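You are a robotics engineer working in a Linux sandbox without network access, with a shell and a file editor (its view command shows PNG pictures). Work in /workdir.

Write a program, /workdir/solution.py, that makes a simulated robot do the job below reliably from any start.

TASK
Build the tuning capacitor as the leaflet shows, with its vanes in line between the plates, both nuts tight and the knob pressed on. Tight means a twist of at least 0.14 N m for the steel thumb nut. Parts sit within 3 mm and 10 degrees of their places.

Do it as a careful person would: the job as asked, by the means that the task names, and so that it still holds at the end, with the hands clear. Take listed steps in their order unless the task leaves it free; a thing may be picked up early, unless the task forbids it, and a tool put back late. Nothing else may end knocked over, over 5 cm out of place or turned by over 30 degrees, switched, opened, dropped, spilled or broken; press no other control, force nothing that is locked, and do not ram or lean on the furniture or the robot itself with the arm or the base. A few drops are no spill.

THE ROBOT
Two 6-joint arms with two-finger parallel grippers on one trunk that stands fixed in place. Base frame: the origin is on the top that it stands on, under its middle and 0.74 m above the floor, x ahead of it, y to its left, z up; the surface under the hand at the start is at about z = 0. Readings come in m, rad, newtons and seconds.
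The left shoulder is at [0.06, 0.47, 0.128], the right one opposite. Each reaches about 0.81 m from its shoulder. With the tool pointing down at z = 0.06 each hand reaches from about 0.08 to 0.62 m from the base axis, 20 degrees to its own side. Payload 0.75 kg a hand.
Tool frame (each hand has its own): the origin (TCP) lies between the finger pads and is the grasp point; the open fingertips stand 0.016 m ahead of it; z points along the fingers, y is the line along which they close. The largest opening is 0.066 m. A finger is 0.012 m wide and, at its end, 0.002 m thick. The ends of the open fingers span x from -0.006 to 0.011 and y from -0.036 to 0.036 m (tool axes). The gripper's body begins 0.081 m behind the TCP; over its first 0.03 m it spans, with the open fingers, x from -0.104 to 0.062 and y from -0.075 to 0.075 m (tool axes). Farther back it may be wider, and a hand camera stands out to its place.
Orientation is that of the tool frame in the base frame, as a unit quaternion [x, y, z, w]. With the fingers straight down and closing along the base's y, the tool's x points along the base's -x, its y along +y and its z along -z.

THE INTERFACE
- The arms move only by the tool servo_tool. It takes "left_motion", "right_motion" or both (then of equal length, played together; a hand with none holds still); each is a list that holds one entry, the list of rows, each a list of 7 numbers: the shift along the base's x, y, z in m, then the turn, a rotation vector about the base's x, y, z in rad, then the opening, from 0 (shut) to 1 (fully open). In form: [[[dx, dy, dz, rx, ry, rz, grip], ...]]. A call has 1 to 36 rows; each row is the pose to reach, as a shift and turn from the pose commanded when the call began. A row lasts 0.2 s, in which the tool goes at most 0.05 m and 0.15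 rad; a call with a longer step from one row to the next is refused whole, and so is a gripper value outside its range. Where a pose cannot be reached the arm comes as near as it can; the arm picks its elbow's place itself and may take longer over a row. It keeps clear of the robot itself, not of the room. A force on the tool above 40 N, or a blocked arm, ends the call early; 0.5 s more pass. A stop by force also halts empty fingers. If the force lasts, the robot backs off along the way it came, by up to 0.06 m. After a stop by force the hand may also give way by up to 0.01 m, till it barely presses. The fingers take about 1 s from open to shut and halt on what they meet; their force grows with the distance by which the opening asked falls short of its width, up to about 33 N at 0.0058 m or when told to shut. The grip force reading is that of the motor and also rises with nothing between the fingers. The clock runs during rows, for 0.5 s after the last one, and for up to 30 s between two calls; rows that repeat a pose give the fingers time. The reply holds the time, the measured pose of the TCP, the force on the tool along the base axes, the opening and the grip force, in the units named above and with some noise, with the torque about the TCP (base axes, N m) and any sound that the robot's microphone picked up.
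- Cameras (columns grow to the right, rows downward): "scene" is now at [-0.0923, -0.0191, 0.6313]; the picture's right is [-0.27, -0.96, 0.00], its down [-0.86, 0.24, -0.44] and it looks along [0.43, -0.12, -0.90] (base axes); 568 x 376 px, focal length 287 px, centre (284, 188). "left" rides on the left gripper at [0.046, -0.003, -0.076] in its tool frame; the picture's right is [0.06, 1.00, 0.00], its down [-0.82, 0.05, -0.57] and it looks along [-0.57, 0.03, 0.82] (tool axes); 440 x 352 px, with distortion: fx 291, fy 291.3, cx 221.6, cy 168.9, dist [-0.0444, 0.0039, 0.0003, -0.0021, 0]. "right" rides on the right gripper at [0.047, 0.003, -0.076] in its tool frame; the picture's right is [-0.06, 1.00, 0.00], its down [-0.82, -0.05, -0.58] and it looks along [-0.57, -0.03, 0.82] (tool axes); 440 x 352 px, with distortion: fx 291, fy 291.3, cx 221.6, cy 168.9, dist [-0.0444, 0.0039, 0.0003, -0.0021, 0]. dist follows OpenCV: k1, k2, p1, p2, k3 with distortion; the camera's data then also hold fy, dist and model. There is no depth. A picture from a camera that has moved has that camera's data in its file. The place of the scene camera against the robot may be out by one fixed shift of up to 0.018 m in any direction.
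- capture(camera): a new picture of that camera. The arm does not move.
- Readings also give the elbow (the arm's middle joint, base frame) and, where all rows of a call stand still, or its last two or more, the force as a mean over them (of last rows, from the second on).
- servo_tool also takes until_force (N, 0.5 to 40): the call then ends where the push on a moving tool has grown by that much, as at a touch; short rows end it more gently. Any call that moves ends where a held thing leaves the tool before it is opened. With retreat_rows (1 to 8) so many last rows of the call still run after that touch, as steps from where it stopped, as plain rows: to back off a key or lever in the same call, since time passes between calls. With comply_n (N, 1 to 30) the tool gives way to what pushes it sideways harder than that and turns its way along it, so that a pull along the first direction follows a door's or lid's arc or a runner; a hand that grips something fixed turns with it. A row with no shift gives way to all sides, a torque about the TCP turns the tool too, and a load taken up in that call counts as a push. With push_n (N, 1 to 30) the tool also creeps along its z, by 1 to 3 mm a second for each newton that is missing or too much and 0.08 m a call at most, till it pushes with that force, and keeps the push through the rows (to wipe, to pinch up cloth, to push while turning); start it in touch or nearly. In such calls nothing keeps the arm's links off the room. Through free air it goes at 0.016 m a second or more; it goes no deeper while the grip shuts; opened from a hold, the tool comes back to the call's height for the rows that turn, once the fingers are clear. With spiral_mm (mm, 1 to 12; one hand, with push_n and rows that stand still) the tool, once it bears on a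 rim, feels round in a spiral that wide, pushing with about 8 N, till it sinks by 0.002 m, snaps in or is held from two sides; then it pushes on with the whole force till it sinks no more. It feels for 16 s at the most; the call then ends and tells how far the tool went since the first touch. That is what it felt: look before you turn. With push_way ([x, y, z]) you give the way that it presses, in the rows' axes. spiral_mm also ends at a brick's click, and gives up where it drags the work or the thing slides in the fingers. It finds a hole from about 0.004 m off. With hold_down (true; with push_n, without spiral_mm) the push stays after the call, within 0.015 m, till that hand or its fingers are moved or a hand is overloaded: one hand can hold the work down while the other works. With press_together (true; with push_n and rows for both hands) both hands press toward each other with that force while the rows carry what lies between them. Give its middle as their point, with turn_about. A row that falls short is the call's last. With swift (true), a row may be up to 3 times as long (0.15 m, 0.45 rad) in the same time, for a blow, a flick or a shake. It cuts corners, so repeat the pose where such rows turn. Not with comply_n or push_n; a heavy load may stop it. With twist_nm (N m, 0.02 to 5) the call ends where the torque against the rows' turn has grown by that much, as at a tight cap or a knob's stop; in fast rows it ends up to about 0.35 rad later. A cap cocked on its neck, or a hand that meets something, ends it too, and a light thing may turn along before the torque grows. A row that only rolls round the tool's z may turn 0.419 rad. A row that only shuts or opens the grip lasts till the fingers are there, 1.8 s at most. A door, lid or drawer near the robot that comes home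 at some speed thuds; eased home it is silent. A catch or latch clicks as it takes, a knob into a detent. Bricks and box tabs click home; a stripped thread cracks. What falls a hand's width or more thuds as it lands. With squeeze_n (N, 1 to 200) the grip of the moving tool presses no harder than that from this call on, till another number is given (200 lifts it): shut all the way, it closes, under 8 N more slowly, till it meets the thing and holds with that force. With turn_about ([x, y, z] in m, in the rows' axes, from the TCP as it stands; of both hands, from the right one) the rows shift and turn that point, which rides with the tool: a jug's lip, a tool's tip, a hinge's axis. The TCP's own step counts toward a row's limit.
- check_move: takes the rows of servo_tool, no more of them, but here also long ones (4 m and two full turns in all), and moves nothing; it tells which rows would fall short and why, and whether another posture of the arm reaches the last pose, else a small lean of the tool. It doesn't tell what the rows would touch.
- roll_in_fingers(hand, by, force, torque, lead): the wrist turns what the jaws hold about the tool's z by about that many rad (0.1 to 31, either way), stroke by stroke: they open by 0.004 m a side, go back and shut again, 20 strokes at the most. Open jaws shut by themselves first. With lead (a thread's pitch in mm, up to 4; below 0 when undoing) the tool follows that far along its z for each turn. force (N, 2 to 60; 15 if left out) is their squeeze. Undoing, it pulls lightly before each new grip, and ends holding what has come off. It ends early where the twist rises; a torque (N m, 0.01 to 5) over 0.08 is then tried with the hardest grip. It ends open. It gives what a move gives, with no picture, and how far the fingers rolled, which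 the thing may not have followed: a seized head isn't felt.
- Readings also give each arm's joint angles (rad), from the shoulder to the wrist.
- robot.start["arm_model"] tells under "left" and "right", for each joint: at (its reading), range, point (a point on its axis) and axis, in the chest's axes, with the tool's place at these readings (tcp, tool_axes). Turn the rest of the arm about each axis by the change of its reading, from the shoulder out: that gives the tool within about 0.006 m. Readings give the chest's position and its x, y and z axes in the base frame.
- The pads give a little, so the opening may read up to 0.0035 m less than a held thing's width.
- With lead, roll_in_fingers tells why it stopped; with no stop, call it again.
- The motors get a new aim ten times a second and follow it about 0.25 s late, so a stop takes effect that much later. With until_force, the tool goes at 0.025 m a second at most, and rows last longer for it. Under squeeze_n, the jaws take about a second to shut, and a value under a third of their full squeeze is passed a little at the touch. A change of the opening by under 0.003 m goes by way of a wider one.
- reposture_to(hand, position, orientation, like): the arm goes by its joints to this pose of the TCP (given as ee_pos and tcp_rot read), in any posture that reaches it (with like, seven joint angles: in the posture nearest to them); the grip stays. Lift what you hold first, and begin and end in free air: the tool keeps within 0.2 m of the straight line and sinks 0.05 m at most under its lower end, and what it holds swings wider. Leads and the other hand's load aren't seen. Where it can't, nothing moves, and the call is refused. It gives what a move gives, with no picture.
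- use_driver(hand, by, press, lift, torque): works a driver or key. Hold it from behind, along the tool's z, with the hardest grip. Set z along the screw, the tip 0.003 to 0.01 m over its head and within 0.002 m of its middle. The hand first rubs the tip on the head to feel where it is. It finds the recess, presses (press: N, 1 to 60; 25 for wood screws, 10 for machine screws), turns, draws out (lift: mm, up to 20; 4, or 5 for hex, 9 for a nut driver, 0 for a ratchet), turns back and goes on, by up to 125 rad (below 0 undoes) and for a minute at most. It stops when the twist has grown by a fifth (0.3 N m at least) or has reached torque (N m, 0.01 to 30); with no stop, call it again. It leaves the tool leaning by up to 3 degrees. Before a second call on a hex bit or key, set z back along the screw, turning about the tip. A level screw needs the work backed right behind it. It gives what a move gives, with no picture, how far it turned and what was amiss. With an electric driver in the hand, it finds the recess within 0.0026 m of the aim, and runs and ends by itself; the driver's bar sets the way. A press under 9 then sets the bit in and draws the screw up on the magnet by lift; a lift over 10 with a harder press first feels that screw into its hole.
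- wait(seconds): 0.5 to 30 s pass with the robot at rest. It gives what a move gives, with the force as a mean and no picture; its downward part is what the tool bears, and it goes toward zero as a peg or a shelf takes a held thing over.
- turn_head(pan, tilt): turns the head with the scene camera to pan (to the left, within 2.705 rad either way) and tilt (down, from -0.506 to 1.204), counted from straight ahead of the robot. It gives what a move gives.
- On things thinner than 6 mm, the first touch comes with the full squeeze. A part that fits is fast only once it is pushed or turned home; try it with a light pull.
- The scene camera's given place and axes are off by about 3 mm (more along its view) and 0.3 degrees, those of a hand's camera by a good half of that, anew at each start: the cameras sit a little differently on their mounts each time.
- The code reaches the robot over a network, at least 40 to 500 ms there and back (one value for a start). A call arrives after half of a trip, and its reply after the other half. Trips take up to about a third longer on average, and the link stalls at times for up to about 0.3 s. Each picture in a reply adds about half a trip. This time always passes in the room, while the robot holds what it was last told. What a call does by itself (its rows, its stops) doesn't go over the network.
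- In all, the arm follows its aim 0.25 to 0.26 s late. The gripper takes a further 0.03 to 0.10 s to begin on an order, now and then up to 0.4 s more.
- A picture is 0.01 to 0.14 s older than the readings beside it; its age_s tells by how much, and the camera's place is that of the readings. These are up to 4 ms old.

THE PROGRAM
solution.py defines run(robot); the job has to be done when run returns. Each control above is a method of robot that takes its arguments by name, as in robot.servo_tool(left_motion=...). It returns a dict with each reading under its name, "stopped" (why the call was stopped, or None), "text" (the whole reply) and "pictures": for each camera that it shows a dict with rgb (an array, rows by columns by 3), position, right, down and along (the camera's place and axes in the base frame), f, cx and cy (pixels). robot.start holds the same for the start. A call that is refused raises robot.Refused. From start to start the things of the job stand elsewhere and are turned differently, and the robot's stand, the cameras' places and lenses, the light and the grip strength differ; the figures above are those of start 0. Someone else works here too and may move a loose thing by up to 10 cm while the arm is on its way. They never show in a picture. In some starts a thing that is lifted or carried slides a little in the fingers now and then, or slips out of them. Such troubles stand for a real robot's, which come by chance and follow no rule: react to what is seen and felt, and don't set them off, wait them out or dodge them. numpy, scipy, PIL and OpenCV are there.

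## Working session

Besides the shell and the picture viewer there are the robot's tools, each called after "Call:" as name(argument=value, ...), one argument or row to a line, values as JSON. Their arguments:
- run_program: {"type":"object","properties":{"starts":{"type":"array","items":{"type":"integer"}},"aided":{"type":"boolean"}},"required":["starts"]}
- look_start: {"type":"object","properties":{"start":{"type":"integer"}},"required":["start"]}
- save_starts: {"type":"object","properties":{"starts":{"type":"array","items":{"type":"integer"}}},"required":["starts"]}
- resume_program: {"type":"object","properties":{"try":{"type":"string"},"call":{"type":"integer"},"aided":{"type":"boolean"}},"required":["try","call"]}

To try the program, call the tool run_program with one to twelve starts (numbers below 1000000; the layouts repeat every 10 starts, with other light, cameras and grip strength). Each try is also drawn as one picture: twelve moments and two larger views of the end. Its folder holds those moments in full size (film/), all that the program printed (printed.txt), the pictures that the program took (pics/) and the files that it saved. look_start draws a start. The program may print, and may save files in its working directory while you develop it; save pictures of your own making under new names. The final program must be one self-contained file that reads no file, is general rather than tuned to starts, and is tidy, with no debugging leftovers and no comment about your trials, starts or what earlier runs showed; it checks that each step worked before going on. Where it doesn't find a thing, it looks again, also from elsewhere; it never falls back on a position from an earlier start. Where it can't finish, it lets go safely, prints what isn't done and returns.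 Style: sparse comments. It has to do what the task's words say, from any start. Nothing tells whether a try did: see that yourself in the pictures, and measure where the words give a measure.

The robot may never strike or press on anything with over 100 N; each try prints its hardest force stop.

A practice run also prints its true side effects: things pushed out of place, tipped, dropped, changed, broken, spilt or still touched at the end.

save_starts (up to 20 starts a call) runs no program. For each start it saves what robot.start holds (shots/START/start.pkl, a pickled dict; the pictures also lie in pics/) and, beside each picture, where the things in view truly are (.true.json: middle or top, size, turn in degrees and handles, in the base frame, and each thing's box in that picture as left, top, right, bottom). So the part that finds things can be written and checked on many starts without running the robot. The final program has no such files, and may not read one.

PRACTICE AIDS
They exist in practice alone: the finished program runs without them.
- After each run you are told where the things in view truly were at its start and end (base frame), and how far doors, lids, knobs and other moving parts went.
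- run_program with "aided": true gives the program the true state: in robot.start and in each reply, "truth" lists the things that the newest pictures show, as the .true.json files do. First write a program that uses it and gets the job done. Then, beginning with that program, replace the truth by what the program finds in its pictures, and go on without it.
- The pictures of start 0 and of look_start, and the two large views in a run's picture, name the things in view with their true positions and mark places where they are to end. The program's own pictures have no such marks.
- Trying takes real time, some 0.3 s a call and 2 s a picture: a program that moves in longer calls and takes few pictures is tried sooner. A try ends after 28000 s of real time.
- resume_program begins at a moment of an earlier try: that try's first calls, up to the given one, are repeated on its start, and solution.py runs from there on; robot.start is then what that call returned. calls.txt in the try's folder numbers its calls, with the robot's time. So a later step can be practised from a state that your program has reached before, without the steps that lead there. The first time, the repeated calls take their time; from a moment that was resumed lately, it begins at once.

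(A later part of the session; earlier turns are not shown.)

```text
truly, at the end (base frame, m): square shaft middle [0.175, -0.064, 0.074], turned 179.0 degrees; fixed plate middle [0.208, -0.064, 0.04], turned -90.0 degrees; fixed plate middle [0.209, -0.064, 0.056], turned -90.0 degrees; brass sleeve middle [0.203, -0.008, 0.096], turned -175.0 degrees; brass sleeve middle [0.203, -0.119, 0.048], turned 110.0 degrees; fixed plate middle [0.209, -0.064, 0.072], turned -90.0 degrees; fixed plate middle [0.209, -0.063, 0.088], turned -90.0 degrees; brass sleeve middle [0.203, -0.119, 0.096], turned -68.0 degrees; copper vane middle [0.193, -0.064, 0.054], turned -91.0 degrees; copper vane middle [0.193, -0.064, 0.07], turned -91.0 degrees; copper vane middle [0.193, -0.064, 0.086], turned -91.0 degrees; white end plate middle [0.193, -0.063, 0.106], turned -90.0 degrees; steel thumb nut middle [0.202, -0.008, 0.116], turned -171.0 degrees; steel thumb nut middle [0.202, -0.12, 0.116], turned -129.0 degrees; tuning knob middle [0.176, -0.063, 0.127], turned -63.0 degrees; orange t-shirt middle [0.278, 0.398, 0.051], its own corners (two of the hem, then the upper outer ends) [[0.279, 0.484, 0.001], [0.25, 0.446, 0.002], [0.187, 0.32, 0.001], [0.207, 0.464, 0.001]], the middle of its top edge [0.241, 0.344, 0.077], 11% lying open
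v296 0.90 w33.0 at [ 1.28 -0.06 20.95] by [-0.04 -0.   -0.04  0.37 -2.59 -0.02] in foot [-16.2   -0.39 117.55]
[1148 2026s]    move z 141.0 miss [ 0.55  0.99  1.87  2.28  1.76 -0.04] F [-0.2  2.6  5.7]
[1149 2026s]   held v297 0.89 w33.0 at [ 1.3  -0.06 20.9 ] by [ 0.02  0.   -0.05  0.27 -0.8  -0.  ] in foot [-16.71   1.01 109.78]
[1150 2029s]    bear 8 z 137.5 F [-0.6 -5.3  3.1]
[1151 2030s] !! servo_tool None ['heard: snap']
[1151 2030s]    bear 11 z 136.2 F [ 2.6  5.5 17.1]
[1152 2032s]    bear 10 z 136.2 F [ 1.   3.5 15.2]
[1153 2034s]    bear 0 z 136.2 F [-0.2 -2.9 -3.9]
[1154 2035s]    jaws 44.1 force 0.1
[1158 2040s]   cal v298 True 0.85 n125 cost 0.1 top moved [-0.09 -0.17  0.01] 
[1158 2040s]   INSPECT v298 0.82 n80 [ 0.54 -0.19  0.54  3.03 11.2  -0.  ]
[1158 2040s] STEP 20 line
[1158 2040s] CHECKPOINT 1158
[1161 2043s]   cal v299 True 0.84 n130 cost 0.4 top moved [ 0.04  0.1  -0.01] 
[1161 2043s]   NOTE VANES v299 0.98 n64 -0.7
BUILT
real 5098.754034996033 cpu 258.376705667
---------------------------------------------------------------------------------------------------------------------------------------------------------------------------------------------------------------------------------------------------------------------------------------------------------------------------------------------------------------------------------------------------------------------------------------------------------------------------------------------------------------------------------------------------------------------------------------------------------------------------------------------------------------------------------------------------------------------------------------------------------------------------------------------------------------------------------------------------------------------------------------------------------------------------------------------------------------------------------------------------------------------------------------------------------------------------------------------------------------------------------------------------------------------------------------------------------------------------------------------------------------------------------------------------------------------------------------------------------------------------------------------------------------------------------------------------------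---------------------------------------------------------------------------------------------------
```

```bash
cd /workdir && ls && wc -l src/* && python3 dev/events.py 013 24 26 | cut -c1-260 | head -150
```

```text
dev
pics
runs
shots
solution.py
src
start0
  102 src/10_math.py
  344 src/20_vision.py
  310 src/30_arm.py
  106 src/40_parts.py
  409 src/50_world.py
  305 src/60_skills.py
  285 src/70_build.py
 1861 total
== 24
  11 sleeve [518 705s] approach v157 right [ 44.65 -217.31 0. ] ('lying sleeve', (0.88), ([ 42.44, -217.06, -0.5 ]), 0)
  11 sleeve [529 718s] RELAY right lying sleeve lean -22
  15 sleeve [777 961s] NOTE seek sleeve [185.76 -63.24]
  15 sleeve [812 987s] NOTE seek sleeve [ 136.72 -129.03]
  15 sleeve [847 1000s] NOTE seek sleeve [136.72 2.97]
  15 sleeve [884 1026s] NOTE seek sleeve [ 256.72 -129.03]
  15 sleeve [919 1037s] NOTE seek sleeve [256.72 2.97]
  15 sleeve [956 1063s] NOTE seek sleeve [ 16.72 -129.03]
  ', DEV['step'], seat.kind.name); checkpoint(self); return f(self, seat)  say('NOTE seek', kind.name, place * 1e3); return f(self, kind, place)
  ', DEV['step'], seat.kind.name); checkpoint(self); return f(self, seat) Refused: row 16 steps farther than a row can; nothing moved
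== 26
  0 shaft   [50 108s] held v18 0.63 w6.9 by [ -4. 3. 4. -24. -57. 0.]
  0 shaft   [55 118s] cal v19 True 0.89 n375 cost 11.8 top moved [ 0.13 -0.89 -0.11] NOTE foot by [-1.56 -0.53 -0.13 0.22 0.27 -2.63]
  2 vane    [135 213s] !! servo_tool stopped in row 4 (right hand): the force on the tool passed its limit at 44 N (the readings are from after the
  2 vane    the right arm did not arrive: stopped in row 4 (right hand): the force on the tool passed its limit at 44 N (the readings are from afte
  2 vane    [139 221s] NOTE seek vane [ 94.62 -298.77]
  2 vane    [157 267s] NOTE grasp failed
  2 vane    [176 321s] !! servo_tool stopped in row 4 (right hand): the force on the tool passed its limit at 42 N (the readings are from after the
  2 vane    the right arm did not arrive: stopped in row 4 (right hand): the force on the tool passed its limit at 42 N (the readings are from afte
  ', DEV['step'], seat.kind.name); checkpoint(self); return f(self, seat) <run_path>.Stuck: the vane does not stay in its place
```

```bash
cd /workdir && cat src/10_math* src/30_arm*
```

```text
"""Builds the tuning capacitor: shaft, plates, vanes, sleeves, end plate, nuts and knob."""
from functools import lru_cache
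from itertools import islice

import cv2
import numpy as np
from scipy.spatial import ConvexHull
from scipy.spatial.transform import Rotation

MM = 1e-3
DEG = np.pi / 180


class Trouble(Exception):
    """A step went wrong and may be tried again."""


class Stuck(Exception):
    """The job cannot go on."""


def unit(v):
    return v / np.maximum(np.linalg.norm(v, axis=-1, keepdims=True), 1e-12)


def wrap(angle, period=2 * np.pi):
    return (angle + period / 2) % period - period / 2


def turn(vector):
    return cv2.Rodrigues(np.array(vector, float))[0]


def pose(R=np.eye(3), t=(0, 0, 0)):
    T = np.eye(4)
    T[:3, :3], T[:3, 3] = R, t
    return T


def shift(x=0.0, y=0.0, z=0.0):
    return pose(t=(x, y, z))


def spin(yaw):
    return pose(turn([0, 0, yaw]))


def pitch(angle):
    return pose(turn([0, angle, 0]))


def inv(T):
    return pose(T[:3, :3].T, -T[:3, :3].T @ T[:3, 3])


def act(T, points):
    return np.asarray(points) @ T[:3, :3].T + T[:3, 3]


def exp6(x):
    return pose(turn(x[3:]), x[:3])


def log6(T):
    return np.r_[T[:3, 3], Rotation.from_matrix(T[:3, :3]).as_rotvec()]


def gap(A, B):
    """Shift and turn, in the base's axes, that lead from pose A to pose B."""
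    return np.r_[B[:3, 3] - A[:3, 3], Rotation.from_matrix(B[:3, :3] @ A[:3, :3].T).as_rotvec()]


def yaw_of(T):
    return np.arctan2(T[1, 0], T[0, 0])


def tilt_of(T):
    return np.arccos(np.clip(T[2, 2], -1, 1))


def spread(xy, z, tilt, yaw):
    """Covariance of a pose in its own axes, from deviations in mm and degrees."""
    xy, tilt = np.broadcast_to(xy, 2), np.broadcast_to(tilt, 2)
    return np.diag(np.r_[xy * MM, z * MM, tilt * DEG, yaw * DEG] ** 2)


def adjoint(T):
    """Takes a small motion from a frame's own axes into those in which the frame has this pose."""
    R = T[:3, :3]
    return np.block([[R, np.cross(T[:3, 3], R.T).T], [np.zeros((3, 3)), R]])


def apart(A, B):
    return np.linalg.norm(A[:2, 3] - B[:2, 3])


DOWN = pitch(np.pi)


def pointing_down(x, y, z, yaw=0.0, lean=0.0):
    """A tool pose whose camera looks along the yaw."""
    return shift(x, y, z) @ spin(yaw) @ pitch(-lean) @ DOWN


# ---------------------------------------------------------------- arms

JOINTS = [0, 1, 3, 4, 5, 6]
FRICTION = np.array([2.2, 16.0, 6.3, 2.5, 3.6, 2.0]) * 1e-3
GIVE = np.array([0.0, 7.1, 3.1, 0.0, 10.0, 0.0]) * 1e-3
SCATTER = np.array([1.0, 2.0, 3.0, 1.5, 2.5, 1.5]) * 1e-3
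FULL_OPEN = 0.066
ELBOW_ROOM = 0.112
TIPS = shift(2 * MM, 0, 16.5 * MM)


class Chain:
    """Kinematics of one arm as its motors read it."""

    def __init__(self, model, chest):
        self.q0 = np.array(model['at'])[JOINTS]
        self.limits = np.array(model['range'])[JOINTS]
        self.points = act(chest, np.array(model['point'])[JOINTS])
        self.axes = unit(np.array(model['axis'])[JOINTS]) @ chest[:3, :3].T
        self.tip = chest @ pose(Rotation.from_matrix(np.array(model['tool_axes']).T).as_matrix(), model['tcp'])
        self.handed = np.sign(self.axes[5] @ self.tip[:3, 2])

    def links(self, q):
        R, t, axes, points = np.eye(3), np.zeros(3), [], []
        for axis, point, angle in zip(self.axes, self.points, q - self.q0):
            axes.append(R @ axis)
            points.append(R @ point + t)
            E = turn(axis * angle)
            R, t = R @ E, t + R @ (point - E @ point)
        return pose(R, t) @ self.tip, np.array(axes), np.array(points)

    def forward(self, q):
        return self.links(q)[0]

    def command(self, q):
        """The pose to ask for so that the joints sag to these readings."""
        _, axes, points = self.links(q)
        upper, whole, fore = (np.cross(points[k] - points[j], axes[j])[2] for j, k in ((1, 2), (1, 4), (2, 4)))
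        return self.forward(q - [0, 0.027 * whole + 0.028 * upper, 0.02 * fore, 0, 0, 0])

    def strain(self, q, force, torque):
        """How far the motors' aims lead their joints, for those joints whose torque tells it."""
        _, axes, points = self.links(q)
        return -GIVE * np.r_[np.cross(axes[:3], points[4] - points[:3]) @ np.add(force, [0, 0, 1.4]), axes[3:] @ torque]

    def jacobian(self, q):
        T, axes, points = self.links(q)
        return T, np.vstack([np.cross(axes, T[:3, 3] - points).T, axes.T])

    def inverse(self, goal, q):
        q = np.array(q, float)
        for _ in range(30):
            T, J = self.jacobian(q)
            miss = gap(T, goal)
            if np.abs(miss).max() < 1e-5:
                return q
            step = np.linalg.solve(J.T @ J + 1e-6 * np.eye(6), J.T @ miss)
            q += step * min(1, 0.5 / np.abs(step).max())
        return None


class Arm:
    """One arm: its calibration, its camera, and moves that make up for the joints' friction."""

    def __init__(self, robot, side):
        self.robot, self.side = robot, side
        start = robot.start
        self.chain = Chain(start['arm_model'][side], pose(np.array(start['chest axes']).T, start['chest position']))
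        self.shoulder = self.chain.points[1]
        self.take_over(start)
        self.grip = 1.0
        self.held = None
        self.balance = np.ones(3, np.float32)
        self.nominal = inv(self.chain.tip) @ View(start['pictures'][side]).T
        self.mount, self.looks = self.nominal, 0
        self.hand = inv(self.nominal)
        self.errors = np.zeros(15)

    def read(self, reply):
        q = np.array(reply[self.side + '_joint angles'])[JOINTS]
        T, J = self.chain.jacobian(q)
        miss = np.array(reply[self.side + '_ee_pos']) - T[:3, 3]
        self.q = q + np.linalg.solve(9 * J[:3].T @ J[:3] + np.eye(6), 9 * J[:3].T @ miss)
        self.strain = self.chain.strain(self.q, reply[self.side + '_wrist_force'], reply[self.side + '_torque'])
        self.width = reply[self.side + '_grip_width']
        self.push, self.twist = reply[self.side + '_wrist_force'][2], reply[self.side + '_torque'][2]
        self.reply = reply

    def take_over(self, reply):
        """Goes on from wherever a call of the robot's own has left the arm."""
        self.read(reply)
        self.aim = self.q + self.strain

    def bend(self, q, errors):
        """Joint offsets and sag under the arm's weight."""
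        lever = self.chain.jacobian(q)[1][2]
        return errors[:6] + np.array([0, errors[6], errors[7], 0, errors[8], 0]) * lever

    def camera(self, q=None, errors=None):
        q, errors = self.q if q is None else q, self.errors if errors is None else errors
        return self.chain.forward(q + self.bend(q, errors)) @ exp6(errors[9:]) @ self.mount

    def tool(self, q=None):
        return self.camera(q) @ self.hand

    def solve(self, tool, near=None):
        """Readings at which the tool truly has this pose, or None."""
        flange = tool @ inv(exp6(self.errors[9:]) @ self.mount @ self.hand)
        if near is None:
            away = tool[:3, 3] - self.shoulder
            heading = np.arctan2(away[1], away[0]) * np.sign(self.chain.axes[0, 2])
            roll = (np.arctan2(away[1], away[0]) - yaw_of(tool @ DOWN)) * np.sign(self.chain.axes[0, 2])
            seed = [heading, 0.3, 1.6, 0, 1.3, wrap(roll)]
        q = self.chain.inverse(flange, seed if near is None else near)
        if q is None:
            return None
        q = q - self.bend(q - self.errors[:6], self.errors)
        if near is None:
            q[5] = wrap(q[5])
        low, high = self.chain.limits.T
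        return q if np.all((q > low + 0.05) & (q < high - 0.05)) and q[2] > 0.35 and q[4] > 0.45 else None

    def swing(self, q):
        """How far the elbow stands out sideways beyond the room that the robot is sure to have."""
        return abs(self.chain.links(q)[2][2, 1]) - abs(self.shoulder[1]) - ELBOW_ROOM

    def joints(self, tool):
        q = self.solve(tool)
        return None if q is None or self.swing(q) > 0 else q

    def passing(self, tool, near=None):
        """Readings for this pose, or for one farther from the shoulder where the elbow would swing out."""
        q, outward = self.solve(tool, near), unit((tool[:3, 3] - self.shoulder) * [1, 1, 0])
        for _ in range(8):
            if q is None or self.swing(q) < 0.5 * MM:
                break
            tool = shift(*outward * self.swing(q)) @ tool
            q = self.solve(tool, q)
        return q

    def rows(self, aims):
        origin, rows, last = self.chain.command(self.aim), [], np.zeros(3)
        for aim in aims:
            way = gap(origin, self.chain.command(aim))
            last = min(way[3:], way[3:] - 2 * np.pi * unit(way[3:]), key=lambda r: np.linalg.norm(r - last))
            rows.append([*way[:3].tolist(), *last.tolist(), float(self.grip)])
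        return rows

    def play(self, rows, aim, **options):
        self.read(self.robot.servo_tool(**{self.side + '_motion': [rows]}, **options))
        self.aim = aim
        if self.reply['stopped']:
            self.take_over(self.reply)
        return not self.reply['stopped']

    @property
    def wrist(self):
        return self.q[5] * self.chain.handed

    def roll(self, angle, step=0.4, **options):
        """Turns the tool about its z with the last joint alone."""
        axis = self.chain.command(self.aim)[:3, 2]
        angles = np.linspace(0, angle, int(abs(angle) / step) + 2)[1:]
        rows = [[0.0, 0.0, 0.0, *(axis * a).tolist(), float(self.grip)] for a in [*angles, angle, angle]]
        return self.play(rows, self.aim + [0, 0, 0, 0, 0, angle * self.chain.handed], **options)

    def bear(self, force):
        """Presses down with about this force, and with none sideways."""
        aim = self.q - GIVE * force * self.chain.jacobian(self.q)[1][2]
        return self.play(self.rows([self.aim + t * (aim - self.aim) for t in (0.33, 0.67, 1, 1, 1)]), aim)

    def follow(self, path, grip=None, rest=0, contact=False, **options):
        """Plays a path of joint readings, each aim set beyond its joint's friction."""
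        self.grip = self.grip if grip is None else float(np.clip(grip / FULL_OPEN, 0, 1))
        before, last, lead, aims = self.q, self.q, np.zeros(6), []
        for q in path:
            moving = np.abs(q - last) > np.where(lead == 0, 0.5 * SCATTER, np.where((q - last) * lead > 0, 0, SCATTER))
            lead = np.where(moving, np.sign(q - last) * FRICTION, lead)
            aims = aims or [before + lead]
            last = np.where(moving, q, last)
            aims.append(last + lead)
        aims = aims or [self.aim if contact else before]
        aims += aims[-1:] * rest
        for first in range(0, len(aims), 36):
            chunk = aims[first:first + 36]
            if not self.play(self.rows(chunk), chunk[-1], **options):
                return False
        if not contact and np.abs(self.q - last).max() > 0.08:
            self.take_over(self.reply)
            return False
        if contact and path and self.push < 9:
            self.aim = self.aim + 0.35 * (GIVE > 0) * (self.q + self.strain - self.aim).clip(-0.01, 0.01)
        if not contact:
            sliding = (lead != 0) & ((GIVE == 0) | (self.strain * lead > 0.6 * lead ** 2))
            late = np.where(sliding, self.q - last, (GIVE > 0) * (self.q + self.strain - self.aim))
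            usual = late.clip(-3 * SCATTER, 3 * SCATTER)
            trust = min(0.9, 0.3 + np.linalg.norm((last - before)[:5]))
            self.aim = self.aim + trust * usual + 0.8 * (late - usual)
        return True

    def can(self, path):
        """Whether the robot would follow this path without falling short."""
        picks = np.linspace(0, len(path) - 1, min(len(path), 30)).round().astype(int)
        rows = self.rows([path[i] for i in picks])
        return 'short' not in self.robot.check_move(**{self.side + '_motion': [rows]})['text']

    def line(self, goal, speed=0.2, start=None):
        """Joint path along which the tool goes straight to the goal and eases in."""
        start = self.q if start is None else start
        here = self.tool(start)
        way = gap(here, goal)
        end = self.passing(goal, start if np.linalg.norm(way[3:]) < 0.5 and np.linalg.norm(way[:3]) < 0.1 else None)
        if end is None:
            raise Trouble(f'the {self.side} arm cannot reach {goal[:3, 3].round(3)}')
        rows = max(np.linalg.norm(way[:3]) / min(0.032, 0.2 * speed), np.linalg.norm(way[3:]) / 0.11,
                   np.abs(end - start).max() / 0.11)
        steps = np.r_[0.5, np.ones(int(rows)), 0.5, 0.25] if rows > 0.6 else np.array([0.7, 0.3])
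        path = []
        for t in np.cumsum(steps) / steps.sum():
            guess = start + t * (end - start)
            q = self.passing(pose(self.tool(guess)[:3, :3], here[:3, 3] + t * way[:3]), guess)
            path.append(guess if q is None else q)
        return path

    def route(self, goals, speed=0.2):
        path = []
        for goal in goals:
            path += self.line(goal, speed, path[-1] if path else None)
        return path

    def move(self, *goals, speed=0.2, **options):
        return self.follow(self.route(goals, speed), **options)

    def miss(self, goal, points):
        """The largest sideways miss among these points of the tool."""
        return np.linalg.norm((act(self.tool(), points) - act(goal, points))[:, :2], axis=1).max()

    def settle(self, goal, points, within, tries=5):
        for _ in range(tries):
            if self.miss(goal, points) < within and abs(self.tool()[2, 3] - goal[2, 3]) < 1.5 * MM:
                break
            self.move(goal, speed=0.06)

    def jaws(self, width, **options):
        self.follow([], grip=width, contact=True, **options)

    def look(self):
        view = View(self.robot.capture(camera=self.side)['pictures'][self.side])
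        view.arm, view.width, view.balance = self, self.width, self.balance
        self.looks += 1
        change = log6(inv(self.nominal) @ inv(self.chain.forward(self.q)) @ view.T)
        if np.abs(change).max() < 4e-3:
            self.nominal = self.nominal @ exp6(change / self.looks)
        q = self.chain.inverse(view.T @ inv(self.nominal), self.q)
        view.q = self.q = self.q if q is None else q
        view.T = self.camera(view.q)
        for hull in Fingers(self.width).hulls():
            view.hide(act(self.hand, hull), 3)
        return view

    def find_fingers(self, view):
        view.free[:] = 1
        view.maps = None
        found = search(view, Fingers(view.width), inv(self.nominal), spread(2, 2.5, 0.15, 0.15), 16)
        for hull in Fingers(view.width).hulls():
            view.hide(act(found.T, hull), 3)
        if found.score > 0.5:
            self.hand, self.mount = found.T, inv(found.T)
        return found.score > 0.5


def hand_hulls(width):
    """Convex pieces of the hand, in the tool's axes."""
    def slab(x0, x1, y0, y1, z):
        return [(x, y, z) for x in (x0, x1) for y in (y0, y1)]
    h = width / 2 / MM
    finger = np.array(slab(-3.5, 8, h, h + 2.2, 16.5) + slab(-28, 24, h + 5, h + 27, -42)
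                      + slab(-30, 28, h + 6, h + 29, -58) + slab(-23, 20, h + 6, h + 29, -80))
    boxes = [(-28, 24, 78, -77, -110), (20, 62, 9, -73, -96), (-40, 30, 36, -86, -200), (-116, -40, 33, -95, -150)]
    pieces = [finger, finger * [1, -1, 1]] + [slab(a, b, -y, y, z0) + slab(a, b, -y, y, z1) for a, b, y, z0, z1 in boxes]
    return [np.array(p) * MM for p in pieces]


@lru_cache(maxsize=None)
def hand_shape(millimetres):
    hulls = hand_hulls(millimetres * MM)
    return np.vstack(hulls), [np.unique(ConvexHull(h).equations.round(6), axis=0) for h in hulls]


class Room:
    """Known obstacles, as solids with their poses."""

    def __init__(self, solids):
        self.solids = [(s, inv(T)) for s, T in solids]
        self.cloud = np.vstack([act(T, s.cloud) for s, T in solids])
        self.known = {}

    def clearance(self, tool, width):
        corners, pieces = hand_shape(round(width / MM))
        corners = act(tool, corners)
        least = min(0.03, corners[:, 2].min())
        for s, back in self.solids:
            least = min(least, (act(back, corners) @ s.normals.T - s.offsets).max(1).min())
        cloud = act(inv(tool), self.cloud[self.cloud[:, 2] > corners[:, 2].min() - 0.03])
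        cloud = cloud[np.linalg.norm(cloud[:, :2], axis=1) < 0.2]
        for planes in pieces if len(cloud) else ():
            least = min(least, (cloud @ planes[:, :3].T + planes[:, 3]).max(1).min())
        return least
```

```bash
cd /workdir && cat src/20_vision* src/40_parts*
```

```text
# ---------------------------------------------------------------- pictures and edge models

GREY = np.float32([0.33, 0.34, 0.33])


def contrast(D):
    grey = D @ GREY
    return np.sqrt(grey ** 2 + 3 * ((D - grey[..., None]) ** 2).sum(-1))


class View:
    """A picture with its lens, its camera's pose and a mask of what the robot does not hide."""

    def __init__(self, picture):
        self.rgb = np.ascontiguousarray(picture['rgb'])
        self.img = cv2.GaussianBlur(self.rgb.astype(np.float32), (0, 0), 0.6)
        self.h, self.w = self.rgb.shape[:2]
        self.f = np.array([picture['f'], picture.get('fy', picture['f'])])
        self.c = np.array([picture['cx'], picture['cy']]) - 0.5
        self.dist = np.array(picture.get('dist', np.zeros(5)), float)
        axes = np.c_[picture['right'], picture['down'], picture['along']]
        self.T = pose(Rotation.from_matrix(axes).as_matrix(), picture['position'])
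        self.free = np.ones((self.h, self.w), np.uint8)
        self.balance = np.ones(3, np.float32)
        self.maps = None

    def px(self, P):
        z = np.maximum(P[..., 2], 1e-3)
        x, y = np.clip(P[..., 0] / z, -2, 2), np.clip(P[..., 1] / z, -2, 2)
        k1, k2, p1, p2, k3 = self.dist
        r = x * x + y * y
        bent = [x * k + 2 * p1 * x * y + p2 * (r + 2 * x * x), y * k + p1 * (r + 2 * y * y) + 2 * p2 * x * y]
        return np.stack(bent, -1) * self.f + self.c

    def rays(self, uv):
        K = np.array([[self.f[0], 0, self.c[0]], [0, self.f[1], self.c[1]], [0, 0, 1]])
        n = cv2.undistortPoints(np.array(uv, float).reshape(-1, 1, 2), K, self.dist)[:, 0]
        return np.c_[n, np.ones(len(n))]

    def project(self, points):
        return self.px(act(inv(self.T), points))

    def on_level(self, uv, z):
        d = self.rays(uv) @ self.T[:3, :3].T
        return self.T[:3, 3] + d * ((z - self.T[2, 3]) / np.minimum(d[:, 2:], -1e-3))

    def sample(self, uv):
        uv = uv.astype(np.float32)
        return cv2.remap(self.img, uv[..., 0], uv[..., 1], cv2.INTER_CUBIC, borderMode=cv2.BORDER_REPLICATE)

    def sees(self, uv):
        u, v = np.rint(uv[..., 0]).astype(int), np.rint(uv[..., 1]).astype(int)
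        inside = (u > 1) & (u < self.w - 2) & (v > 1) & (v < self.h - 2)
        return inside & (self.free[v.clip(0, self.h - 1), u.clip(0, self.w - 1)] > 0)

    def hide(self, points, margin):
        """Masks the hull of these points (camera axes)."""
        hull = cv2.convexHull(np.rint(self.px(points)).astype(np.int32))
        cv2.fillConvexPoly(self.free, hull, 0)
        cv2.polylines(self.free, [hull], True, 0, 2 * margin + 1)
        self.maps = None

    def hide_solids(self, solids, margin):
        for solid, T in solids:
            corners = act(inv(self.T) @ T, solid.corners())
            if corners[:, 2].min() > 0.01:
                self.hide(corners, margin)

    def edge_maps(self):
        if self.maps is None:
            gx, gy = (cv2.Sobel(self.img, cv2.CV_32F, *k, scale=0.125) for k in ((1, 0), (0, 1)))
            slope = [contrast(gx * np.float32(np.cos(a)) + gy * np.float32(np.sin(a)))
                     for a in np.arange(8) * np.pi / 8]
            self.maps = []
            for k in range(8):
                m = (slope[k] - slope[k - 4]).clip(0)
                m = np.where(self.free > 0, m / (m + 5), 0.2).astype(np.float32)
                self.maps.append(np.pad(cv2.GaussianBlur(m, (0, 0), 1.0), 80, constant_values=0.2))
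        return self.maps


def ring(x, y, r, n):
    a = (np.arange(n) + 0.5) * 2 * np.pi / n
    return np.c_[x + r * np.cos(a), y + r * np.sin(a)]


def box(a, b, x=0.0, y=0.0):
    return [(x - a, y - b), (x + a, y - b), (x + a, y + b), (x - a, y + b)]


class Solid:
    """An upright convex prism (outline, anticlockwise) or cylinder (x, y, r), sizes in mm.

    use names the edges to look for: far top rim, crease of the top, base, sides, holes.
    """

    def __init__(self, shape, z0, z1, holes=(), use='tcbsh', step=2.5):
        self.shape = np.array(shape, float) * MM
        self.z0, self.z1, self.use, self.step = z0 * MM, z1 * MM, use, step * MM
        self.round = self.shape.ndim == 1
        self.poly = ring(*self.shape, 16) if self.round else self.shape
        self.out = unit((np.roll(self.poly, -1, 0) - self.poly)[:, ::-1] * [1, -1])
        self.rim = self.trace(self.shape)
        self.holes = [self.trace(np.array(h, float) * MM) for h in holes]
        self.normals = np.vstack([np.c_[self.out, np.zeros(len(self.out))], [0, 0, 1], [0, 0, -1]])
        self.offsets = np.r_[(self.out * self.poly).sum(1), self.z1, -self.z0]
        rim = self.rim[0][::2] if self.round else np.vstack([self.rim[0], self.poly])
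        levels = np.linspace(self.z1, self.z0, int((self.z1 - self.z0) / 0.008) + 1)
        self.cloud = np.vstack([np.c_[rim, np.full(len(rim), z)] for z in levels])

    def trace(self, shape):
        if shape.ndim == 1:
            p = ring(*shape, int(max(16, 2 * np.pi * shape[2] / self.step)))
            return p, unit(p - shape[:2])
        points, normals = [], []
        for a, b in zip(shape, np.roll(shape, -1, 0)):
            n = int(max(1, np.linalg.norm(b - a) / self.step + 0.37))
            points.append(a + (b - a) * ((np.arange(n) + 0.5) / n)[:, None])
            normals.append(np.tile(unit((b - a)[::-1] * [1, -1]), (n, 1)))
        return np.vstack(points), np.vstack(normals)

    def edges(self, eye):
        """Rows of point, tangent and whether that edge shows from the eye."""
        def level(p, n, z, on):
            return np.c_[p, np.full(len(p), z), -n[:, 1], n[:, 0], np.zeros(len(p)), on & np.ones(len(p), bool)]
        p, n = self.rim
        near = ((eye[:2] - p) * n).sum(1) > 0
        top, base = eye[2] > self.z1, eye[2] < self.z0
        rows = [level(p, n, self.z1, np.where(near, ('c' if top else 't') in self.use, top and 't' in self.use)),
                level(p, n, self.z0, (near | base) & ('b' in self.use))]
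        rows += [level(p, n, self.z1, top and 'h' in self.use) for p, n in self.holes]
        if self.round:
            d = eye[:2] - self.shape[:2]
            a = np.arctan2(d[1], d[0]) + np.array([-1, 1]) * np.arccos(min(1, self.shape[2] / np.linalg.norm(d)))
            sides, on = self.shape[:2] + self.shape[2] * np.c_[np.cos(a), np.sin(a)], np.ones(2, bool)
        else:
            facing = ((eye[:2] - self.poly) * self.out).sum(1) > 0
            sides, on = self.poly, facing != np.roll(facing, 1)
        k = int((self.z1 - self.z0) / self.step + 0.37)
        for z in self.z0 + (self.z1 - self.z0) * (np.arange(k) + 0.5) / max(k, 1):
            rows.append(np.c_[sides, np.tile([z, 0, 0, 1], (len(sides), 1)), on & ('s' in self.use)])
        return np.vstack(rows)

    def hides(self, P, eye, grow):
        a, b = P @ self.normals.T - self.offsets - grow, (eye - P) @ self.normals.T
        t = -a / np.where(np.abs(b) < 1e-12, 1e-12, b)
        return np.where(b < 0, t, 0).max(1).clip(0.005) < np.where(b >= 0, t, 1).min(1)

    def corners(self):
        return np.vstack([np.c_[self.poly, np.full(len(self.poly), z)] for z in (self.z0, self.z1)])


class Model:
    """Solids, each with its pose in the model's frame; blockers only hide edges."""

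    def __init__(self, solids, blockers=()):
        self.solids = [s if isinstance(s, tuple) else (s, np.eye(4)) for s in solids]
        self.blockers = list(blockers)

    def at(self, T):
        return [(s, T @ own) for s, own in self.solids]

    def behind(self, blockers, T=np.eye(4)):
        """The model with further blockers, given in a frame in which it has this pose."""
        return Model(self.solids, self.blockers + [(s, inv(T) @ own) for s, own in blockers])

    def edges(self, eye):
        rows, owner = [], []
        for i, (s, T) in enumerate(self.solids):
            e = s.edges(act(inv(T), eye))
            rows.append(np.c_[act(T, e[:, :3]), e[:, 3:6] @ T[:3, :3].T, e[:, 6]])
            owner += [i] * len(e)
        E, owner = np.vstack(rows), np.array(owner)
        for i, (s, T) in enumerate(self.solids + self.blockers):
            test = np.flatnonzero((E[:, 6] > 0) & (owner != i))
            back = inv(T)
            grow = 0.25 * MM if i < len(self.solids) else 1.2 * MM
            E[test[s.hides(act(back, E[test, :3]), act(back, eye), grow)], 6] = 0
        return E

    def corners(self):
        return np.vstack([act(T, s.corners()) for s, T in self.solids])


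def shown_edges(model, T):
    E = model.edges(inv(T)[:3, 3])
    return E[E[:, 6] > 0]


def across(view, T, E):
    """Pixels of edge points and the unit normals there; T takes the model into the camera's axes."""
    P = act(T, E[:, :3])
    uv = view.px(P)
    along = unit(view.px(P + 1e-4 * E[:, 3:6] @ T[:3, :3].T) - uv)
    return uv, along[:, ::-1] * [1, -1], view.sees(uv) & (P[:, 2] > 0.02)


def find_edges(view, uv, normal, reach):
    steps = np.arange(-reach - 1.5, reach + 1.51, 0.5)
    line = uv[:, None] + steps[None, :, None] * normal[:, None]
    colours = sum(view.sample(line + k * normal[:, None, ::-1] * [1, -1]) for k in (-1, 0, 1)) / 3
    M, steps = contrast(colours[:, 2:] - colours[:, :-2]), steps[1:-1]
    peak = np.zeros_like(M, bool)
    peak[:, 1:-1] = (M[:, 1:-1] >= M[:, :-2]) & (M[:, 1:-1] > M[:, 2:])
    merit = np.where(peak, np.sqrt(M) * np.exp(-0.5 * (steps / reach) ** 2), 0)
    i, k = merit.argmax(1).clip(1, len(steps) - 2), np.arange(len(uv))
    a, b, c = M[k, i - 1], M[k, i], M[k, i + 1]
    found = uv + (steps[i] + (0.25 * (a - c) / np.minimum(a - 2 * b + c, -1e-6)).clip(-1, 1))[:, None] * normal
    return found, ((merit[k, i] > 0) & (b > 2.0) & view.sees(found)) * np.minimum(1, b / 8)


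class Fit:
    """Pose of a model in the camera's axes, its covariance, and how well the edges agree."""

    def __init__(self, T, cov, score=0.0, count=0, cost=0.0):
        self.T, self.cov, self.score, self.count, self.cost = T, cov, score, count, cost
        self.merit = score * count / (count + 10) - 0.002 * cost


def fit(view, model, prior, cov, start=None, reaches=(4, 3, 2, 1.5)):
    T = prior if start is None else start
    W = np.linalg.inv(cov)
    nudges = [exp6(d) for d in 1e-5 * np.eye(6)]
    for reach in reaches:
        E = shown_edges(model, T)
        uv, normal, seen = across(view, T, E)
        if seen.sum() < 6:
            return Fit(prior, cov)
        P, normal = E[seen, :3], normal[seen]
        found, weight = find_edges(view, uv[seen], normal, reach)
        J = np.stack([((view.px(act(T @ d, P)) - uv[seen]) * normal).sum(1) / 1e-5 for d in nudges], 1)
        for _ in range(3):
            miss = ((found - view.px(act(T, P))) * normal).sum(1)
            u = weight / (1 + (miss / max(0.35, reach / 4)) ** 2) / (0.3 + len(P) / 400)
            H = (J.T * u) @ J + W
            T = T @ exp6(np.linalg.solve(H, J.T @ (u * miss) - W @ log6(inv(prior) @ T)))
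    moved = log6(inv(prior) @ T)
    return Fit(T, np.linalg.inv(H), (weight * (np.abs(miss) < 0.8)).mean(), len(P), moved @ W @ moved)


def slide(view, model, T, reach):
    """The shift in the picture, within reach, that suits the model's edges best, and its merit."""
    E = shown_edges(model, T)
    uv, normal, seen = across(view, T, E)
    if seen.sum() < 6:
        return uv[:1].reshape(-1, 2).sum(0), np.zeros(2), 0.0
    bins = np.rint(np.arctan2(normal[:, 1], normal[:, 0]) * 8 / np.pi).astype(int) % 8
    maps, total = view.edge_maps(), np.zeros((2 * reach + 1,) * 2, np.float32)
    for (x, y), k in zip(np.rint(uv[seen]).astype(int) + 80, bins[seen]):
        total += maps[k][y - reach:y + reach + 1, x - reach:x + reach + 1]
    y, x = np.unravel_index(total.argmax(), total.shape)
    return np.median(uv[seen], 0), np.array([x - reach, y - reach]), total.max() / (seen.sum() + 5)


def search(view, model, prior, cov, reach, trials=(np.eye(4),), keep=2):
    """Fits a model that may lie some pixels off the prior, or turned as in one of the trials."""
    starts = []
    for trial in trials:
        T = prior @ trial
        middle, step, merit = slide(view, model, T, reach)
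        if merit > 0:
            P = act(T, shown_edges(model, T)[:, :3])
            anchor = act(inv(T), P[np.argmin(np.linalg.norm(view.px(P) - middle, axis=1))])
            here = view.px(act(T, anchor))
            J = np.stack([(view.px(act(T @ exp6(d), anchor)) - here) / 1e-5 for d in 1e-5 * np.eye(6)], 1)
            starts.append((merit, T @ exp6(cov @ J.T @ np.linalg.solve(J @ cov @ J.T + 0.1 * np.eye(2), step))))
    starts = [T for _, T in sorted(starts, key=lambda s: -s[0])[:keep]]
    fits = [fit(view, model, prior, cov, T, (5, 3, 2, 1.5, 1.5)) for T in starts + [prior]]
    return max(fits, key=lambda found: found.merit)


def scan(view, model, yaws, z, centre, size, step):
    """The best places for a model that rests at this height in a square: rows of merit, x, y and yaw."""
    half, rim = int(size / 2 / step) + 1, int(np.linalg.norm(model.corners()[:, :2], axis=1).max() / step) + 2
    axis = np.arange(-half - rim, half + rim + 1) * step
    grid = np.stack(np.meshgrid(axis + centre[0], axis + centre[1], [0.0], indexing='ij'), -1)[:, :, 0]
    maps, pixels, warped = view.edge_maps(), {}, {}
    best, best_yaw = np.zeros((2, 2 * half + 1, 2 * half + 1), np.float32)
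    for yaw in yaws:
        T = inv(view.T) @ shift(*centre, z) @ spin(yaw)
        E = shown_edges(model, T)
        E = E[::len(E) // 70 + 1]
        normal = across(view, T, E)[1]
        bins = np.rint(np.arctan2(normal[:, 1], normal[:, 0]) * 8 / np.pi).astype(int) % 8
        total = np.zeros_like(best)
        for (i, j, level), k in zip(np.rint(act(spin(yaw), E[:, :3]) / step).astype(int).tolist(), bins):
            if level not in pixels:
                pixels[level] = (view.project(grid + [0, 0, z + level * step]) + 80).astype(np.float32)
            if (level, k) not in warped:
                warped[level, k] = cv2.remap(maps[k], pixels[level], None, cv2.INTER_LINEAR, borderValue=0.2)
            total += warped[level, k][rim + i:rim + i + 2 * half + 1, rim + j:rim + j + 2 * half + 1]
        total /= len(E)
        best_yaw[total > best] = yaw
        best = np.maximum(best, total)
    i, j = np.nonzero(best >= cv2.dilate(best, np.ones((9, 9), np.uint8)))
    rows = np.c_[best[i, j], grid[i + rim, j + rim, :2], best_yaw[i, j]]
    return rows[np.argsort(-rows[:, 0])[:3]]


def has_tint(view, colours, tint):
    """Which of a picture's colours have a hue and a saturation within these bounds."""
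    hue, saturation, value = cv2.split(cv2.cvtColor(colours * view.balance / 255, cv2.COLOR_RGB2HSV))
    return (hue > tint[0]) & (hue < tint[1]) & (saturation > tint[2]) & (saturation < tint[3]) & (value > 0.08)


def blobs(view, tint, z, least, most):
    """Where patches of this tint lie, if they are at height z and their area in square mm suits."""
    mask = cv2.morphologyEx(view.free * has_tint(view, view.img, tint), cv2.MORPH_CLOSE, np.ones((3, 3), np.uint8))
    if least > 100:
        mask = cv2.morphologyEx(mask, cv2.MORPH_OPEN, np.ones((2, 2), np.uint8))
    count, _, stats, middles = cv2.connectedComponentsWithStats(mask)
    if count < 2:
        return np.zeros((0, 3))
    places = view.on_level(middles[1:], z)
    area = stats[1:, 4] * (act(inv(view.T), places)[:, 2] / view.f[0] / MM) ** 2
    return places[(area > least) & (area < most)]


class Fingers:
    """Three edges of each finger, in the tool's axes."""
    LINES = [((8.2, 1.96, 16), (18.92, 25.29, -37.48), 25, 0.08, 0.9),
             ((4.97, -0.35, 16), (-4.99, 0.17, 16), 8, 0.2, 0.85),
             ((-1.6, -0.16, 16), (-23.8, 6.07, -45), 30, 0.05, 0.9)]
    HULLS = [[(7.6, 0, 16.5), (8.2, 2, 16.2), (-3, 0, 16.8), (19, 25.3, -37.5), (20, 5, -41), (-26, 6.7, -51),
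              (-26, 60, -51), (10, 60, -45)],
             [(22, 6, -43), (22, 60, -43), (0, 7, -66), (0, 60, -66)]]

    def __init__(self, width):
        self.half = np.array([0, width / 2, 0])

    def edges(self, eye):
        rows = []
        for side in ([1, 1, 1], [1, -1, 1]):
            for a, b, n, t0, t1 in self.LINES:
                a, b = np.array(a) * MM, np.array(b) * MM
                P = (a + (b - a) * np.linspace(t0, t1, n)[:, None] + self.half) * side
                rows.append(np.c_[P, np.tile(unit((b - a) * side), (n, 1)), np.ones(n)])
        return np.vstack(rows)

    def hulls(self):
        return [(np.array(h) * MM + self.half) * side for side in ([1, 1, 1], [1, -1, 1]) for h in self.HULLS]


# ---------------------------------------------------------------- the parts (sizes in mm, z from the underside)

class Kind:
    """A sort of part: its shape, the turn after which it looks alike, and where the fingers take it."""

    def __init__(self, name, solids, period=0.0, width=0, tips=0, grips=None, raised=(0,), extra=(), tint=None):
        self.name, self.period, self.width, self.tint = name, period, width * MM, tint
        self.upright = self
        self.model = Model(solids)
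        self.standing = Model(list(solids) + list(extra))
        corners = self.standing.corners()
        self.radius, self.height = np.linalg.norm(corners[:, :2], axis=1).max(), corners[:, 2].max()
        self.middle = self.model.corners().mean(0)
        self.flat = self.radius > 2 * self.height
        self.raised = [z * MM for z in raised]
        grips = grips or [(0, 0, yaw, lean) for lean in (0, 20, -20) for yaw in np.arange(24) * 15]
        self.grips = [pointing_down(x * MM, y * MM, tips * MM, yaw * DEG, lean * DEG) @ inv(TIPS)
                      for x, y, yaw, lean in grips]

    def yaws(self, step):
        count = int(self.period * self.radius / step) + 1
        return np.arange(count) * self.period / count


def mirrored(half):
    return [(x, -y) for x, y in half] + half[::-1]


BRASS, COPPER, WOOD = (33, 58, 0.47, 1.0), (12, 31, 0.4, 0.9), (26, 36, 0.3, 0.56)
POSTS = [(11, 56), (11, -56)]
BUSH = (-17, 0)
POST_TOP = 115 * MM
FOOT_BODY = [Solid(box(55, 85), 0, 14, use='tc', step=4), Solid((*BUSH, 11.8), 14, 27.8, [(*BUSH, 4.4)], step=2)]
FOOT_BODY += [Solid((*p, 8.4), 14, 27.9, step=2) for p in POSTS]
RODS = [Solid((*p, 2.85), 28, 113.6, use='s', step=3) for p in POSTS]
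RODS += [Solid((*p, 2.0), 113.6, 114.6, use='t') for p in POSTS]
FOOT = Kind('foot', FOOT_BODY, 2 * np.pi, extra=RODS)
BOARD = Kind('board', [Solid(box(160, 290), 0, 9, use='tcb', step=12)], np.pi)
LEAFLET = Kind('leaflet', [(Solid(box(147, 210, 147), -12, 0, use='tc', step=10), shift(z=6 * MM) @ pitch(-60.2 * DEG))])
MAST = Model([Solid((0, 0, 47), 0, 55, step=5), Solid((0, 0, 33), 55, 115, step=5),
              (Solid((0, 0, 21), 0, 280, step=5), shift(z=0.1) @ pitch(-18 * DEG))])

HOLDER = Solid((0, 0, 11.9), 0, 21.2, use='cs')
SHAFT = Kind('shaft', [Solid((0, 0, 8.9), 21.5, 30.5, use='tcs', step=2), Solid(box(3.95, 3.95), 30.5, 76, use='s'),
                       Solid((0, 0, 3.75), 76, 116.2, use='s'), Solid((0, 0, 2.7), 116.2, 118, use='t'),
                       Solid((0, 0, 3.8), 0, 21.5, use='s')],
             np.pi / 2, 8, 60, [(0, 0, yaw, 0) for yaw in (0, 90, 180, 270)],
             extra=[HOLDER], tint=WOOD)
PLATE = Kind('plate', [Solid(mirrored([(-15, 66), (10, 66), (28, 42)]), 0, 2, [(0, 56, 3.3), (0, -56, 3.3)], 'tch', 3)],
             2 * np.pi, 43, -3, [(6.5, 36, -90, 5), (6.5, -36, 90, 5), (6.5, 36, 90, 0), (6.5, -36, -90, 0)], (10, 0))
END_PLATE = Kind('end plate', [Solid(mirrored([(-39, 12), (-8, 68), (19, 68)]), 0, 6,
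                                     [(0, 56, 4.1), (0, -56, 4.1), (-28, 0, 4.1)], 'tch', 3)],
                 2 * np.pi, 58, -2, [(-10, 0, 90, 0), (-10, 0, -90, 0)], (10, 0))
VANE = Kind('vane', [Solid([(45.8 * np.sin(a), -45.8 * np.cos(a)) for a in np.linspace(0, np.pi, 25)], 0, 2, (), 'tc', 4),
                     Solid((0, 0, 9.8), 2, 16, [box(4.4, 4.4)], 'tcsh', 2)], 2 * np.pi, 20, 5)
SLEEVE = Kind('sleeve', [Solid((0, 0, 6.85), 0, 13.9, [(0, 0, 3.7)], step=1.6)], 0, 14, 4, tint=BRASS)
NUT = Kind('nut', [Solid((0, 0, 10.6), 0, 14, [(0, 0, 3.6)], 'tcsh', 2)], 0, 22, 4)
NUT.grips = [grip @ shift(TIPS[0, 3]) for grip in NUT.grips]
KNOB = Kind('knob', [Solid((0, 0, 17.7), 0, 19.8, use='tsb', step=3), Solid((0, 0, 9.9), 22.5, 22.6, use='tc', step=2)],
            0, 36, 5)


def on_its_side(kind):
    solid = kind.model.solids[0][0]
    radius = solid.shape[2]
    lying = Kind('lying ' + kind.name, [(solid, shift(z=radius) @ pitch(np.pi / 2) @ shift(z=-solid.z1 / 2))],
                 np.pi, kind.width / MM, tint=kind.tint)
    lying.grips = [pointing_down(0, 0, radius, yaw, lean * DEG) @ shift(z=2.5 * MM) @ inv(TIPS)
                   for lean in (0, 45, 32, -22, -35) for yaw in (0, np.pi)]
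    lying.upright = kind
    return lying


LYING = {kind: on_its_side(kind) for kind in (SLEEVE, NUT)}


class Seat:
    """A part's place in the foot's axes.

    entries are the heights at which its holes meet a rod; below stop it goes only by being turned or pressed.
    """

    def __init__(self, kind, xy, z, entries, holes=((0, 0),), stop=0):
        self.kind, self.entries, self.stop = kind, [entry * MM for entry in entries], stop * MM
        self.T = shift(xy[0] * MM, xy[1] * MM, z * MM)
        self.holes = np.array([(x, y, 0) for x, y in holes]) * MM

    def turns(self):
        period = self.kind.period or 15 * DEG
        return [self.T @ spin(yaw) for yaw in np.arange(0, 2 * np.pi - 0.01, period)]


def seats():
    """The leaflet's steps in their order."""
    pair = [(0, 56), (0, -56)]
    steps = [Seat(SHAFT, BUSH, 6.5, [28])]
    for level in range(4):
        z = 29.2 + 16 * level
        steps.append(Seat(PLATE, (11, 0), z, [115], pair))
        if level < 3:
            steps.append(Seat(VANE, BUSH, z + 8, [124.5, 82.5]))
        steps += [Seat(SLEEVE, post, z + 1.7, [115]) for post in POSTS]
    steps.append(Seat(END_PLATE, (11, 0), 93.2, [124.5, 115], pair + [(-28, 0)]))
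    return steps + [Seat(NUT, post, 99.2, [115], stop=105) for post in POSTS] + [Seat(KNOB, BUSH, 107, [124.5], stop=109)]
```

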